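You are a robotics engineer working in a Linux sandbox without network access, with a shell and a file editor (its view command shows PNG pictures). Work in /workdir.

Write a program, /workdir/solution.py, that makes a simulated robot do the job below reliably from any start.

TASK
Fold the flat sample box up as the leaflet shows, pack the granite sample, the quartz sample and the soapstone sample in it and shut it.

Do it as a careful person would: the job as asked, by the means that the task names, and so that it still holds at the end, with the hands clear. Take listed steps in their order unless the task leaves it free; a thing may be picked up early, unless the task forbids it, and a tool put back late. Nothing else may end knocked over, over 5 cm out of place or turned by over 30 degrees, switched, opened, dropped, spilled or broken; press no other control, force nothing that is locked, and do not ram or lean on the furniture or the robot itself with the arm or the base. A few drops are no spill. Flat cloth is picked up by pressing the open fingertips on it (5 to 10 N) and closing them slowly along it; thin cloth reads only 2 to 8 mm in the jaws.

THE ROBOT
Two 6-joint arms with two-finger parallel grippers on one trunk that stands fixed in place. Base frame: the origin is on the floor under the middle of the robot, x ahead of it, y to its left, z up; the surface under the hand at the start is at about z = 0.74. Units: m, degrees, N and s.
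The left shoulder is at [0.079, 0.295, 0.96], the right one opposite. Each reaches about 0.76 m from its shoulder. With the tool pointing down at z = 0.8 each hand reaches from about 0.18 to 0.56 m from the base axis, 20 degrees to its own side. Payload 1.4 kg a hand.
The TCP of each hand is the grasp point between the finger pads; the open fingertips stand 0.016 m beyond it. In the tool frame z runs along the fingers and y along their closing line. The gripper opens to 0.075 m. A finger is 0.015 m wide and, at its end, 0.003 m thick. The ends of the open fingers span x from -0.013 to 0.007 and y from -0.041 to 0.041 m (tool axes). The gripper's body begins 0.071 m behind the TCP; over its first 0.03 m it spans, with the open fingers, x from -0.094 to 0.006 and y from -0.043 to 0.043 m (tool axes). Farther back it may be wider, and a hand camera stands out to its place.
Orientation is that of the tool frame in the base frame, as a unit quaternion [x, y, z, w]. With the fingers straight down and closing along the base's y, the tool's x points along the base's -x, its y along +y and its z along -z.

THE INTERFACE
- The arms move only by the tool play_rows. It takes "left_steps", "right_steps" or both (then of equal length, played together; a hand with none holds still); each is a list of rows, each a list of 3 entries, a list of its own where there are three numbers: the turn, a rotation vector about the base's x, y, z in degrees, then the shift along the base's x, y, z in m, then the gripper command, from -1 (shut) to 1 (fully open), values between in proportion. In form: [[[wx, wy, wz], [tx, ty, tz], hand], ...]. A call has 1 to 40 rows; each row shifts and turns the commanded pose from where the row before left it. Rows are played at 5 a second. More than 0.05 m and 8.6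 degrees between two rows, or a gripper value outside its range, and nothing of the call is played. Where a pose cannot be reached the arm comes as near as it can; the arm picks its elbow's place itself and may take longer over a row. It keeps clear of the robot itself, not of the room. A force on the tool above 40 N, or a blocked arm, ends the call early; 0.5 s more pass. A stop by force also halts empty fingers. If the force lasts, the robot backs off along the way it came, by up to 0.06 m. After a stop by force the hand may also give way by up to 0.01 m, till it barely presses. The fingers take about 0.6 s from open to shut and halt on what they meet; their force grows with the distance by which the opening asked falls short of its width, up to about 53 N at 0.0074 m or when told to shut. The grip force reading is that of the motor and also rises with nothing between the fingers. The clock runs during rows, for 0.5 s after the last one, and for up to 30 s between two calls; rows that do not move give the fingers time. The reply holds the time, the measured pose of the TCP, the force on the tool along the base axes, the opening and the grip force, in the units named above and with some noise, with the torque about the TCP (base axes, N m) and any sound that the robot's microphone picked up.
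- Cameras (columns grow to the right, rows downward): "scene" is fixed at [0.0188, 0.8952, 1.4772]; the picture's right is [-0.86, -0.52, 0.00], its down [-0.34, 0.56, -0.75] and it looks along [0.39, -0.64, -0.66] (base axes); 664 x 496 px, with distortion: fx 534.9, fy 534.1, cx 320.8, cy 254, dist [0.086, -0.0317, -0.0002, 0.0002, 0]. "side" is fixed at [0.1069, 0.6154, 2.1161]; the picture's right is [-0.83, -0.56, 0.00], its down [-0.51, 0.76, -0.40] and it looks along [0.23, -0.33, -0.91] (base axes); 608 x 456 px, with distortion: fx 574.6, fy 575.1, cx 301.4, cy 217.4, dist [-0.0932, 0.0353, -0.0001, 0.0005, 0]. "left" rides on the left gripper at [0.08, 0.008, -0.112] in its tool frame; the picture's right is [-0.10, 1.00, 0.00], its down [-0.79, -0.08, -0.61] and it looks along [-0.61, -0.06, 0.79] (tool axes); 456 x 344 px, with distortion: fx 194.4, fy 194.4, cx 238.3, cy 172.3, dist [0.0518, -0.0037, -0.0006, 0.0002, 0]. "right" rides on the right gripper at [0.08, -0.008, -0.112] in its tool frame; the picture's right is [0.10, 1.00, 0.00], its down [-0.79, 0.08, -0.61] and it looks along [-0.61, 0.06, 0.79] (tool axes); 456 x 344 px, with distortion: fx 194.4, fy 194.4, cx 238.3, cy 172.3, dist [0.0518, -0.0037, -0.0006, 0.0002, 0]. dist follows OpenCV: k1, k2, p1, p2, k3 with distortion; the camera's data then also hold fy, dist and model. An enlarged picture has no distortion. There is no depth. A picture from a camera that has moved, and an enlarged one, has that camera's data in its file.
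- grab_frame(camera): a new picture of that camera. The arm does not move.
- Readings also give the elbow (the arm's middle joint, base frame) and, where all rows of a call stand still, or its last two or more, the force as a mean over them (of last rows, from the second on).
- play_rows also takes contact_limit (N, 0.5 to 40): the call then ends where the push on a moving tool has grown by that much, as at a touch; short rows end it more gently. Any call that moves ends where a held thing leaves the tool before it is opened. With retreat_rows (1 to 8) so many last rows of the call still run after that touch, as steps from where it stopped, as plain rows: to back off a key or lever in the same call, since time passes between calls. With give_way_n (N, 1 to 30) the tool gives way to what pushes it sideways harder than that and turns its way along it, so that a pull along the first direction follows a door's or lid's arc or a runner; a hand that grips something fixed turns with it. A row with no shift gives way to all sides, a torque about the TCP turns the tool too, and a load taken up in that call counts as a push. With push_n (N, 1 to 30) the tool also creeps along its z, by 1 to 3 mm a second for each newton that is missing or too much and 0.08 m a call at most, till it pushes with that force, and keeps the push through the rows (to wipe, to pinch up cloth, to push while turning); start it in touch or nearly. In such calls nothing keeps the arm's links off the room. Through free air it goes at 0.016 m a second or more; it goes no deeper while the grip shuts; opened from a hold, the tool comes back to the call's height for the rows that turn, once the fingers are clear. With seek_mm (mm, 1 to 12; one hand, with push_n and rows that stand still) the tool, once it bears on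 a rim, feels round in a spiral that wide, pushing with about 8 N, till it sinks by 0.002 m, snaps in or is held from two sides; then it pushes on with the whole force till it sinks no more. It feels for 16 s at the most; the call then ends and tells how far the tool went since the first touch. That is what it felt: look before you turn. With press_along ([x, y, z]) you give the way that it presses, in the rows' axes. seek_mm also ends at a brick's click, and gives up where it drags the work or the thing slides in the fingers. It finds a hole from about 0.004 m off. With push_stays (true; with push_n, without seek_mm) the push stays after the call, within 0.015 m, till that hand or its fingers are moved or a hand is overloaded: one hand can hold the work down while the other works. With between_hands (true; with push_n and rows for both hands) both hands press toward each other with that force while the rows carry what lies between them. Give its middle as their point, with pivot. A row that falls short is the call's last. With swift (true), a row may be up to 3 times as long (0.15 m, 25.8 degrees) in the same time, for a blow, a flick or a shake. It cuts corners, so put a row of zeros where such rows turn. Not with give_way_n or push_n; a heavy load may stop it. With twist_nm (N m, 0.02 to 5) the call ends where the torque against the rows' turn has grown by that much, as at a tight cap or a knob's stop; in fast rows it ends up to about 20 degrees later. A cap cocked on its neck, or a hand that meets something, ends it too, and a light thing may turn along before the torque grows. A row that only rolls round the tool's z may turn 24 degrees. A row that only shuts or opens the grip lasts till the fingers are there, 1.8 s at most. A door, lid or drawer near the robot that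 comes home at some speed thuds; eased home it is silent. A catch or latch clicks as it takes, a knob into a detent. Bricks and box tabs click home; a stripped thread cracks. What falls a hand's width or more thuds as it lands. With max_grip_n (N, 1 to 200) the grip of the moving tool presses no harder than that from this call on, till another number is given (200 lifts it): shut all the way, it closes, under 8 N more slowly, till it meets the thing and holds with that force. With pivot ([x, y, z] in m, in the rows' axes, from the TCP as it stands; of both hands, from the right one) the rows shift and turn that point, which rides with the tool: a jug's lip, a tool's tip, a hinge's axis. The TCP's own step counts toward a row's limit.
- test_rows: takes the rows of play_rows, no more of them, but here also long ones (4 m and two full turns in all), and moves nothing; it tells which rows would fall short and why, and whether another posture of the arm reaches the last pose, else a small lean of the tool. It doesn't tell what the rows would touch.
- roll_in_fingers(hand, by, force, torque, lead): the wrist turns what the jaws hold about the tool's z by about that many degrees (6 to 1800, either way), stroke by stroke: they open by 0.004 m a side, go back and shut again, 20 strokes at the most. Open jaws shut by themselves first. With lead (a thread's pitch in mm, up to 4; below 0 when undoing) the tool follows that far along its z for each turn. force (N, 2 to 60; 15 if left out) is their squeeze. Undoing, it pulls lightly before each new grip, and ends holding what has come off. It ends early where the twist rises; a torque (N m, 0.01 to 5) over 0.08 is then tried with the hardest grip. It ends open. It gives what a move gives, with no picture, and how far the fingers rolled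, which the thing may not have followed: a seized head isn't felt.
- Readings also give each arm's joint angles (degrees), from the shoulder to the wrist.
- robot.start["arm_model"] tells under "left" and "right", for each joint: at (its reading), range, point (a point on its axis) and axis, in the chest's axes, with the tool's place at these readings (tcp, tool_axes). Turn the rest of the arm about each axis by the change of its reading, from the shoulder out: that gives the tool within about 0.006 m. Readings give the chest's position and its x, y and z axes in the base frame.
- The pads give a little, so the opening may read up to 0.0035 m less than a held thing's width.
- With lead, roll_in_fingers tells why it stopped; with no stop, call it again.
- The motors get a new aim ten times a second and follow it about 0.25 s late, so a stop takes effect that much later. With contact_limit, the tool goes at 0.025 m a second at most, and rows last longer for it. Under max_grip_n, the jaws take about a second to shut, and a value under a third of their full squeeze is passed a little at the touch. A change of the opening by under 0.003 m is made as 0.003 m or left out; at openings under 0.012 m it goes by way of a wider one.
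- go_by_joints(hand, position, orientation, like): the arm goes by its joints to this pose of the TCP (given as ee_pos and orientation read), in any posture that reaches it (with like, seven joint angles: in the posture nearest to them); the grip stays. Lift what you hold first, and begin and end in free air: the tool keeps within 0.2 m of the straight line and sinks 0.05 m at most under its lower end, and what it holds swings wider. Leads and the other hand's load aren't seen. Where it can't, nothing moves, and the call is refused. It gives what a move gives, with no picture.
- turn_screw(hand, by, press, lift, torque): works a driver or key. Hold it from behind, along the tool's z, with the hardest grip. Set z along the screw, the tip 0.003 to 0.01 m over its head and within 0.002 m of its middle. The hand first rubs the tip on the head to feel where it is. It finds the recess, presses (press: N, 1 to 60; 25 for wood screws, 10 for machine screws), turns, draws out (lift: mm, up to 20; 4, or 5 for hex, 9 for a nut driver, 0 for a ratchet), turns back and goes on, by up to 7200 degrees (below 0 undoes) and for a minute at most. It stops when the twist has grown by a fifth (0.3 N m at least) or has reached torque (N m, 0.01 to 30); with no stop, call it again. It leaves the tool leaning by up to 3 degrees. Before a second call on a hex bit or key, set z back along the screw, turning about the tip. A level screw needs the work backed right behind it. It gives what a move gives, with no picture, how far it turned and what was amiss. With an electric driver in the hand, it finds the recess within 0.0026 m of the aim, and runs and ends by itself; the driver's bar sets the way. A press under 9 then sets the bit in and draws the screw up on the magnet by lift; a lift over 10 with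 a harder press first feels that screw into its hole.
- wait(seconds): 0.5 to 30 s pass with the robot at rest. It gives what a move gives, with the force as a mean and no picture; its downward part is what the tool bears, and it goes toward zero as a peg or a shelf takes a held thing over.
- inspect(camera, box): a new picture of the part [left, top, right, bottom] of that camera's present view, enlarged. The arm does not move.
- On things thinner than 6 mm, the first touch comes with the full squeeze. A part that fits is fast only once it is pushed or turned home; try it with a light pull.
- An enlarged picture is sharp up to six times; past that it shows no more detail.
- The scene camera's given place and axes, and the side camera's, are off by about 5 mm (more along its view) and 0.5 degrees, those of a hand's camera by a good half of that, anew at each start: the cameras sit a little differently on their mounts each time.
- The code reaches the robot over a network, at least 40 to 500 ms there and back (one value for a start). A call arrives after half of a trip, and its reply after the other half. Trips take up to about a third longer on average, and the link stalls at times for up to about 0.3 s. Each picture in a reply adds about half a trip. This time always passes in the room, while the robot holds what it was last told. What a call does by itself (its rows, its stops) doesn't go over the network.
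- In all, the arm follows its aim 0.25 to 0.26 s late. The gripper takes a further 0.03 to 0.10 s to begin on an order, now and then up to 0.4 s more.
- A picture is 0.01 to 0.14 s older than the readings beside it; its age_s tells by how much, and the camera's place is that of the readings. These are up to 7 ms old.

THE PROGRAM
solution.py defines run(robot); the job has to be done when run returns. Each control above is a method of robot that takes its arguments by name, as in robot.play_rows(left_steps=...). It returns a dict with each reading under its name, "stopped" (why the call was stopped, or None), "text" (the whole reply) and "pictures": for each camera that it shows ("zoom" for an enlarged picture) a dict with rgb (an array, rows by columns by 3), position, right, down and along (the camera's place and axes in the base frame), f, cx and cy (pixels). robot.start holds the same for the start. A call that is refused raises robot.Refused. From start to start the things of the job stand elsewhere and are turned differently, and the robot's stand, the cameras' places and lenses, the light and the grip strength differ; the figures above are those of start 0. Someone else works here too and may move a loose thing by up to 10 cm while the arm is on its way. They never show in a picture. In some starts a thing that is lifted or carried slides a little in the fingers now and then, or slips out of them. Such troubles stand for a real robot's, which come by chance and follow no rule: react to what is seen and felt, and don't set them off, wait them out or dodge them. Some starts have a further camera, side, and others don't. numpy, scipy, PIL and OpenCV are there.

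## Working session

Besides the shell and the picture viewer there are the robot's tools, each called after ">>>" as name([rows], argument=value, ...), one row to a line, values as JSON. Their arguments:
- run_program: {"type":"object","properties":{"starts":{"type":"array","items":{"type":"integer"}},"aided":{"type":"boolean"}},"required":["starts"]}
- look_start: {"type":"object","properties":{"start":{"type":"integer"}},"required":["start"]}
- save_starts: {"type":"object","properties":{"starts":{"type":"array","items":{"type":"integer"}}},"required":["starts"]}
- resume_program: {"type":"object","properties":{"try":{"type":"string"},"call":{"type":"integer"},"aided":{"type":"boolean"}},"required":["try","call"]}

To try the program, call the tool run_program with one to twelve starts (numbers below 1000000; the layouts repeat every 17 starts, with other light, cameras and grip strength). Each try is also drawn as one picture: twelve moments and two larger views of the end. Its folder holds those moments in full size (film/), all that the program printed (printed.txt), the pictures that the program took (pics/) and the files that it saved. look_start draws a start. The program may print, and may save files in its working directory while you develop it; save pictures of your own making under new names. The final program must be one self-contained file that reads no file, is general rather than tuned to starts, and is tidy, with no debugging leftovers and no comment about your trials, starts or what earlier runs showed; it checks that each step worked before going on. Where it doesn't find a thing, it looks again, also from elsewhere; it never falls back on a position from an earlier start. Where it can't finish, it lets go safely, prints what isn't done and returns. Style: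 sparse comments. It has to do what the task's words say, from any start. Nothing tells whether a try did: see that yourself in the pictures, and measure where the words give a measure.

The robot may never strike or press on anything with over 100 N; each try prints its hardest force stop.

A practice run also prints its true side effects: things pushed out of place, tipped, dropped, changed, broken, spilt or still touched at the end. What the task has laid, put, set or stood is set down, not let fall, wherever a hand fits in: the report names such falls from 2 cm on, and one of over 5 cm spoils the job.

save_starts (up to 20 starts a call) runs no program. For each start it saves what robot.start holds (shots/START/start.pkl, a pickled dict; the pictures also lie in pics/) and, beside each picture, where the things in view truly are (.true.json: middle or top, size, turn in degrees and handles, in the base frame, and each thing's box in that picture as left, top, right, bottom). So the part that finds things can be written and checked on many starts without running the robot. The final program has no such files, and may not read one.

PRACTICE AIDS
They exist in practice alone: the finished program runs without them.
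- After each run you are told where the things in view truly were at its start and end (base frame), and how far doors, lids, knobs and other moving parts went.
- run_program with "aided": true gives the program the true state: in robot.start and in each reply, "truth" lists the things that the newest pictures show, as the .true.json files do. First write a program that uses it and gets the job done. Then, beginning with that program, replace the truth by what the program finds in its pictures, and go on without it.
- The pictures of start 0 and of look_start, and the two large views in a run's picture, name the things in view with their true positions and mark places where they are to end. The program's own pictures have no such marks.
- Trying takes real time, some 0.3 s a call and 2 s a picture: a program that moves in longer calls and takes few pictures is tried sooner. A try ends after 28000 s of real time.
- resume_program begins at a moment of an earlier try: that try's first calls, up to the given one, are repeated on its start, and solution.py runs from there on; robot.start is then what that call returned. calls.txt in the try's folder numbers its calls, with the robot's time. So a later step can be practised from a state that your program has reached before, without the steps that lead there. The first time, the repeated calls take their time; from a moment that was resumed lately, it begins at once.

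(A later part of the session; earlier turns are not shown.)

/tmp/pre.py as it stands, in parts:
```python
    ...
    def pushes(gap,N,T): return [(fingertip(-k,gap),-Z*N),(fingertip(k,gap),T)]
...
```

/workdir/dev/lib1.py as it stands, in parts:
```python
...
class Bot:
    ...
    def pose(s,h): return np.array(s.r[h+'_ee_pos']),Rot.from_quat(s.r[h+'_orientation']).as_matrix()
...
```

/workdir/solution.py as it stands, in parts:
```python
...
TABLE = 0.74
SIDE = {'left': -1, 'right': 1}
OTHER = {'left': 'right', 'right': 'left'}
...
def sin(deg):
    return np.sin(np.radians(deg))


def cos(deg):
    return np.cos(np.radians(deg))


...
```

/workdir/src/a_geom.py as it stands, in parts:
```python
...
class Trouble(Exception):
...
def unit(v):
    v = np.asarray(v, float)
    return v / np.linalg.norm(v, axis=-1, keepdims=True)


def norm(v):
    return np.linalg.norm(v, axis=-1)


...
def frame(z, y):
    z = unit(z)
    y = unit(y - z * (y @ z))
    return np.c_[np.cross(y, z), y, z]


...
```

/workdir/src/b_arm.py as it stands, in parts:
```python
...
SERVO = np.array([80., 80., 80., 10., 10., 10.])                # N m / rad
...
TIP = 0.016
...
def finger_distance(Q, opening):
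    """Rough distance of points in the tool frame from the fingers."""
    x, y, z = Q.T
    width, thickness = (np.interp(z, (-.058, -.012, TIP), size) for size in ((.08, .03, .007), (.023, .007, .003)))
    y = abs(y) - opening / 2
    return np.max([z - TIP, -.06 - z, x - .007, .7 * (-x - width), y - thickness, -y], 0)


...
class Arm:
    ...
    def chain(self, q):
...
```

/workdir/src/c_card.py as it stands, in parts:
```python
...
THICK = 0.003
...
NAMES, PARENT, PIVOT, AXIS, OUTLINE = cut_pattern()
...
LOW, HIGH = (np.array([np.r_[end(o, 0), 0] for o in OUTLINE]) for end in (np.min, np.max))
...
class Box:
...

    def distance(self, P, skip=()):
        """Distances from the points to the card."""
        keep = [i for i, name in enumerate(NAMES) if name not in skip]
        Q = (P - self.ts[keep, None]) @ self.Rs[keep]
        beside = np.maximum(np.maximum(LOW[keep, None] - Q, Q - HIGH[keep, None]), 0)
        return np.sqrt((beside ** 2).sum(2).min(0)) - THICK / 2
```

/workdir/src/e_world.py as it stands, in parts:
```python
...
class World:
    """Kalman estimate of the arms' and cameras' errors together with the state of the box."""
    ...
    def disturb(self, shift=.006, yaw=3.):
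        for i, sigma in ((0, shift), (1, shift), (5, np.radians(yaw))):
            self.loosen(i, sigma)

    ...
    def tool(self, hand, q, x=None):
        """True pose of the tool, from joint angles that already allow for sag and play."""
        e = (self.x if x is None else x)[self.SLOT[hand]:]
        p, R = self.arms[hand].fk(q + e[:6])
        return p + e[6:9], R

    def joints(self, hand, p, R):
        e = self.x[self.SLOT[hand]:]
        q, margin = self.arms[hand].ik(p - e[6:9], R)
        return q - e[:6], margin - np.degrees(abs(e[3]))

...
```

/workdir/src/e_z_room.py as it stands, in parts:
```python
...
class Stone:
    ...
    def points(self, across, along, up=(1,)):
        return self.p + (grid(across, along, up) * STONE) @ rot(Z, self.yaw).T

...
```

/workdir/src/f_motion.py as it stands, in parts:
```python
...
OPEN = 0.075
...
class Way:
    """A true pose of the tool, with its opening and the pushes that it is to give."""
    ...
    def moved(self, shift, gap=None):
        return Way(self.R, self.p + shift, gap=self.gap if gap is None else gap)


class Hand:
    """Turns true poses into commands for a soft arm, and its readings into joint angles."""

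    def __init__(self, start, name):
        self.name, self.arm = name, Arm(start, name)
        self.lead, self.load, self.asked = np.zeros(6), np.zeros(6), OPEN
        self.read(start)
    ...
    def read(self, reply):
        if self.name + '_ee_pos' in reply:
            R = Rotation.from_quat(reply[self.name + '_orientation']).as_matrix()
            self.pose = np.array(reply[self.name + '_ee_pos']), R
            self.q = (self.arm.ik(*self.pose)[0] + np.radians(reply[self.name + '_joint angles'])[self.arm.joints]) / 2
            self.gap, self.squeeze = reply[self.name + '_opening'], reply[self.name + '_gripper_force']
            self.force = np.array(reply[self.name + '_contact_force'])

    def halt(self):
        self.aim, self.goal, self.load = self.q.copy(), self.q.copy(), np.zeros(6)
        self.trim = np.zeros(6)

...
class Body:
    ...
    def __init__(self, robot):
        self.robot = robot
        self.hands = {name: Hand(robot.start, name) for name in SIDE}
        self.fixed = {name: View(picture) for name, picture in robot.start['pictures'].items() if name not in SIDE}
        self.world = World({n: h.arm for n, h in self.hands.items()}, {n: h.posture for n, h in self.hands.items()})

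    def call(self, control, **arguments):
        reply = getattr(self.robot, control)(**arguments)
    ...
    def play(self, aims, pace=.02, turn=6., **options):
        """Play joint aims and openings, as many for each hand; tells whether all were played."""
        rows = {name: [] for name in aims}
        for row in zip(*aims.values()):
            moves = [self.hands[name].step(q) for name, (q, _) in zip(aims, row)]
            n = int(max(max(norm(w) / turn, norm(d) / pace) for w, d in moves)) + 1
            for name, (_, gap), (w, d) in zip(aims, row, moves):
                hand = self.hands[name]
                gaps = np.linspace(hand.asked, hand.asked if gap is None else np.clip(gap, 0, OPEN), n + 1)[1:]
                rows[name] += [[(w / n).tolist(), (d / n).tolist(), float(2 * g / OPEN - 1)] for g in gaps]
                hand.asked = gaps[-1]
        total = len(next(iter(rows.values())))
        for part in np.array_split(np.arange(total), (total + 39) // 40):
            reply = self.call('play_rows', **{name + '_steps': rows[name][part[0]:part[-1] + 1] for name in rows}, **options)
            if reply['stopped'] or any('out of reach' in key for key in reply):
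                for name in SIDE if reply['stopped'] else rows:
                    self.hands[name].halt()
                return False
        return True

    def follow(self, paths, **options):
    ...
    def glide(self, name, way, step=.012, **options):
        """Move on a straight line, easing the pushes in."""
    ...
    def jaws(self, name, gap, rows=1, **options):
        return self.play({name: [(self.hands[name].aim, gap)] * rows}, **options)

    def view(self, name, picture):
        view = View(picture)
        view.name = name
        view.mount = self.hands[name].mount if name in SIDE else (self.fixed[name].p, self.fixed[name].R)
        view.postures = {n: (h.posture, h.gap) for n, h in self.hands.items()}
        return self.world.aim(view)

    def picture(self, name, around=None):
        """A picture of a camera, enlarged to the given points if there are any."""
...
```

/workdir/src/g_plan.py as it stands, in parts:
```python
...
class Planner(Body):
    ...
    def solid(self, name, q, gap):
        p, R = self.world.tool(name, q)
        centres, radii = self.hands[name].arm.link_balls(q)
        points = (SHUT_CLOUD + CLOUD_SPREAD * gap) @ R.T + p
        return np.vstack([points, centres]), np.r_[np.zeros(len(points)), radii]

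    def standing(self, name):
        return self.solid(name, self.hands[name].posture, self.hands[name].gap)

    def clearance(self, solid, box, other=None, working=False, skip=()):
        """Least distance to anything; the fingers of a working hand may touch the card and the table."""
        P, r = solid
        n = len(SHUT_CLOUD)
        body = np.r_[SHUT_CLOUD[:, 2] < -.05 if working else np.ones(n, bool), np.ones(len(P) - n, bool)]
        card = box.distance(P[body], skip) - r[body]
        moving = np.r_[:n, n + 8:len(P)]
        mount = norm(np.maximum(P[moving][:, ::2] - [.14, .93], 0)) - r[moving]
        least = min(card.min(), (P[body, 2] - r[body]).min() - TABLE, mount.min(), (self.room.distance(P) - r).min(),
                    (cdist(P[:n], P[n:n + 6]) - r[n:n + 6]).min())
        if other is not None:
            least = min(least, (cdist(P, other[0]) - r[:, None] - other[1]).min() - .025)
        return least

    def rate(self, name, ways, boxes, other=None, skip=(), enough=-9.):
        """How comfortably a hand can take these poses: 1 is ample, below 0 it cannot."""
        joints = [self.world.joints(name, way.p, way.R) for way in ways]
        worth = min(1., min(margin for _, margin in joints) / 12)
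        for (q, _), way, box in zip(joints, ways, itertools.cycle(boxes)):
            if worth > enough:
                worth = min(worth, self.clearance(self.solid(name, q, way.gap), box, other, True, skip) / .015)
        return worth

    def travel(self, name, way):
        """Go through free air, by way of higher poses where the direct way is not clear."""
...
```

```bash
cd /workdir; grep -h SOUND runs/*/log.txt | cut -c1-160 | sort | uniq -c | head; cat > src/h_work.py <<'EOF'
# ---------------------------------------------------------------- skills

NEAR, FAR = (0, 95, 75), (10, 85, 65)
PARKING = {'left': -62, 'right': -10}


def keyed(keys, steps):
    """Rows that lead from the first key through the others, with so many steps for each stretch."""
    keys = np.array(keys, float)
    return [a + (b - a) * t for a, b, n in zip(keys, keys[1:], itertools.cycle(steps)) for t in np.linspace(0, 1, n + 1)[1:]]


def foremost(R, along):
    """The point of the shut fingertips that leads in a direction."""
    w = np.clip(R.T @ along / .1, -1, 1)
    return np.array([.007 * w[0], .003 * w[1], TIP])


class Worker(Planner):
    """Looking, choosing a stance, pinning the card with one hand and working on it with the other."""

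    def __init__(self, robot):
        super().__init__(robot)
        self.hold = None

    @property
    def box(self):
        return self.world.box

    def pictures(self, cameras, around):
        return [self.picture(c, None if c in SIDE else around) for c in cameras if c in SIDE or c in self.fixed]

    def look(self, *cameras, loose=1., creases=()):
        """Correct the estimate by new pictures; the given creases may stand at any angle."""
        views = self.pictures(cameras, self.box.rim())
        self.world.disturb(.003 * loose, 1.2 * loose)
        if not self.world.update(views, creases):
            raise Trouble('the box is not where it was')
        return views

    def lookout(self, name, turn, pitch=NEAR):
        p, R = self.world.tool(name, np.radians([turn, *pitch, 90, 0]))
        return Way(R, p)

    def parked(self, name):
        return self.solid(name, np.radians([PARKING[name], *NEAR, 90, 0]), OPEN)

    def park(self, name):
        way = self.lookout(name, PARKING[name])
        if norm(self.here(name).p - way.p) > .03:
            self.travel(name, way)

    def withdraw(self, name, shift=.06 * Z):
        """Take a hand out of touch, as far as it can reach."""
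        self.hands[name].trim *= 0
        here = self.here(name)
        for share in (1, .75, .5, .25):
            if self.world.joints(name, here.p + shift * share, here.R)[1] > -3:
                return self.glide(name, here.moved(shift * share), step=.02)

    def choose(self, options, boxes, other=None):
        """The best of the options (cost, hand, ways, stance): its worth, hand, stance and ways."""
        best = -9, None, None, None
        for cost, name, ways, stance in sorted(options, key=lambda option: option[0]):
            if 1 - cost > best[0]:
                worth = self.rate(name, ways, boxes, other or self.parked(OTHER[name]), best[0] + cost) - cost
                if worth > best[0]:
                    best = worth, name, stance, ways
        return best

    def swept(self, name, ways):
        solids = [self.solid(name, self.world.joints(name, way.p, way.R)[0], way.gap) for way in ways]
        P, r = (np.concatenate(column) for column in zip(*solids))
        kept = np.unique(np.c_[np.round(P / .02), r], axis=0, return_index=True)[1]
        return P[kept], r[kept]

    def plan_hold(self, name, box, spots, leans, gap, force, other):
        """The best way of pinning the flat card at one of the spots: its worth and the pose."""
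        rim = box.rim()
        upright, options = rim[rim[:, 2] > TABLE + .012], []
        for (u, v), lean, heading, k in itertools.product(spots, leans, range(0, 360, 20), (1, -1)):
            d = np.array([cos(heading), sin(heading), 0])
            if d @ unit(box.at(u, v) - self.hands[name].arm.points[0]) < .3:
                continue
            z, across = d * sin(lean) - Z * cos(lean), np.cross(Z, d)
            for y in [across] if gap else [across, np.cross(z, across)]:
                R = frame(z, k * y)
                at = foremost(R, -Z)
                way = Way(R, box.at(u, v, THICK), at=at, gap=gap, pushes=[(at, -Z * force)])
                room = finger_distance((upright - way.p) @ R, gap).min() / .015
                options.append((lean / 300 + max(0, 1 - room), name, [way], way))
        worth, _, way, _ = self.choose(options, [box], other)
        return worth, way

    def pin(self, name, way):
        self.travel(name, way.moved(Z * .05))
        self.look(name)
        self.glide(name, way.moved(Z * .008))
        self.follow({name: [way.moved(0 * Z), way, way]}, pace=.01)
        self.hold = name, way

    def unpin(self):
        if self.hold:
            (name, way), self.hold = self.hold, None
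            self.follow({name: [way.moved(0 * Z)]})
            self.withdraw(name)
            self.park(name)

    def work(self, name, ways, **options):
        """Follow the ways while the other hand, if it pins the card, takes up their pushes."""
        paths = {name: ways}
        if self.hold:
            holder, pin = self.hold
            paths[holder] = [pin.pushing(pin.pushes[0][0], -.5 * sum(f for _, f in way.pushes) * (X + Y)) for way in ways]
        if not self.follow(paths, **options) and self.jammed:
            raise Trouble('the %s hand met too much resistance' % name)

    def stroke(self, name, ways, every=2, most=3., gain=.5, pace=.01):
        """Work along the ways, pushing harder where the fingertips fall behind."""
        hand, extra = self.hands[name], np.zeros(3)
        for i in range(0, len(ways), every):
            part = [way.pushing(Z * TIP, extra) for way in ways[i:i + every]]
            self.work(name, part, pace=pace)
            miss = part[-1].tip - self.here(name).tip
            trace(self, name, i, miss, extra)  #dbg
            p, R, P, A = hand.arm.chain(hand.q)
            J = np.cross(A, p + R @ Z * TIP - P)
            extra = extra + gain * np.linalg.solve(J.T @ (J / SERVO[:, None]), miss)
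            extra *= min(1, most / max(norm(extra), 1e-9))

    def let_go(self):
        """Open, back off and park both hands from wherever they are."""
        self.hold = None
        for hand in self.hands.values():
            hand.halt()
        for name in sorted(SIDE, key=lambda name: -self.here(name).p[2]):
            hand = self.hands[name]
            try:
                self.jaws(name, hand.gap + .012, rows=3, max_grip_n=200)
                if self.clearance(self.standing(name), self.box) < .03:
                    self.withdraw(name, -self.here(name).R[:, 2] * .03)
                    self.withdraw(name)
                self.park(name)
            except (Trouble, self.robot.Refused):
                hand.halt()
EOF
python3 - <<'E'
import re
p='/workdir/src/f_motion.py'; s=open(p).read()
s=s.replace('''        return Way(self.R, self.p + shift, gap=self.gap if gap is None else gap)
''','''        return Way(self.R, self.p + shift, gap=self.gap if gap is None else gap)

    def pushing(self, at, force):
        return Way(self.R, self.p, gap=self.gap, pushes=[*self.pushes, (at, force)])

    @property
    def tip(self):
        return self.p + self.R[:, 2] * TIP
''')
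s=s.replace('''        self.world = World({n: h.arm for n, h in self.hands.items()}, {n: h.posture for n, h in self.hands.items()})
''','''        self.world = World({n: h.arm for n, h in self.hands.items()}, {n: h.posture for n, h in self.hands.items()})
        self.tables, self.jammed = {}, False
''')
s=s.replace('''            if reply['stopped'] or any(''','''            self.jammed = bool(reply['stopped']) and 'left the tool' not in reply['stopped']
            if reply['stopped'] or any(''')
s=s.replace('''        view.name = name
''','''        view.name, view.table = name, self.tables.get(name, view.table)
''')
open(p,'w').write(s)
p='/workdir/src/g_plan.py'; s=open(p).read()
s=s.replace('working=False, skip=()):','working=False):').replace('box.distance(P[body], skip)','box.distance(P[body])').replace('other=None, skip=(), enough=-9.','other=None, enough=-9.').replace('other, True, skip)','other, True)')
open(p,'w').write(s)
p='/workdir/src/c_card.py'; s=open(p).read()
s=s.replace('''    def distance(self, P, skip=()):
        """Distances from the points to the card."""
        keep = [i for i, name in enumerate(NAMES) if name not in skip]
        Q = (P - self.ts[keep, None]) @ self.Rs[keep]
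        beside = np.maximum(np.maximum(LOW[keep, None] - Q, Q - HIGH[keep, None]), 0)
''','''    def distance(self, P):
        """Distances from the points to the card."""
        Q = (P - self.ts[:, None]) @ self.Rs
        beside = np.maximum(np.maximum(LOW[:, None] - Q, Q - HIGH[:, None]), 0)
''')
open(p,'w').write(s)
E
```

```text
(no output)
```

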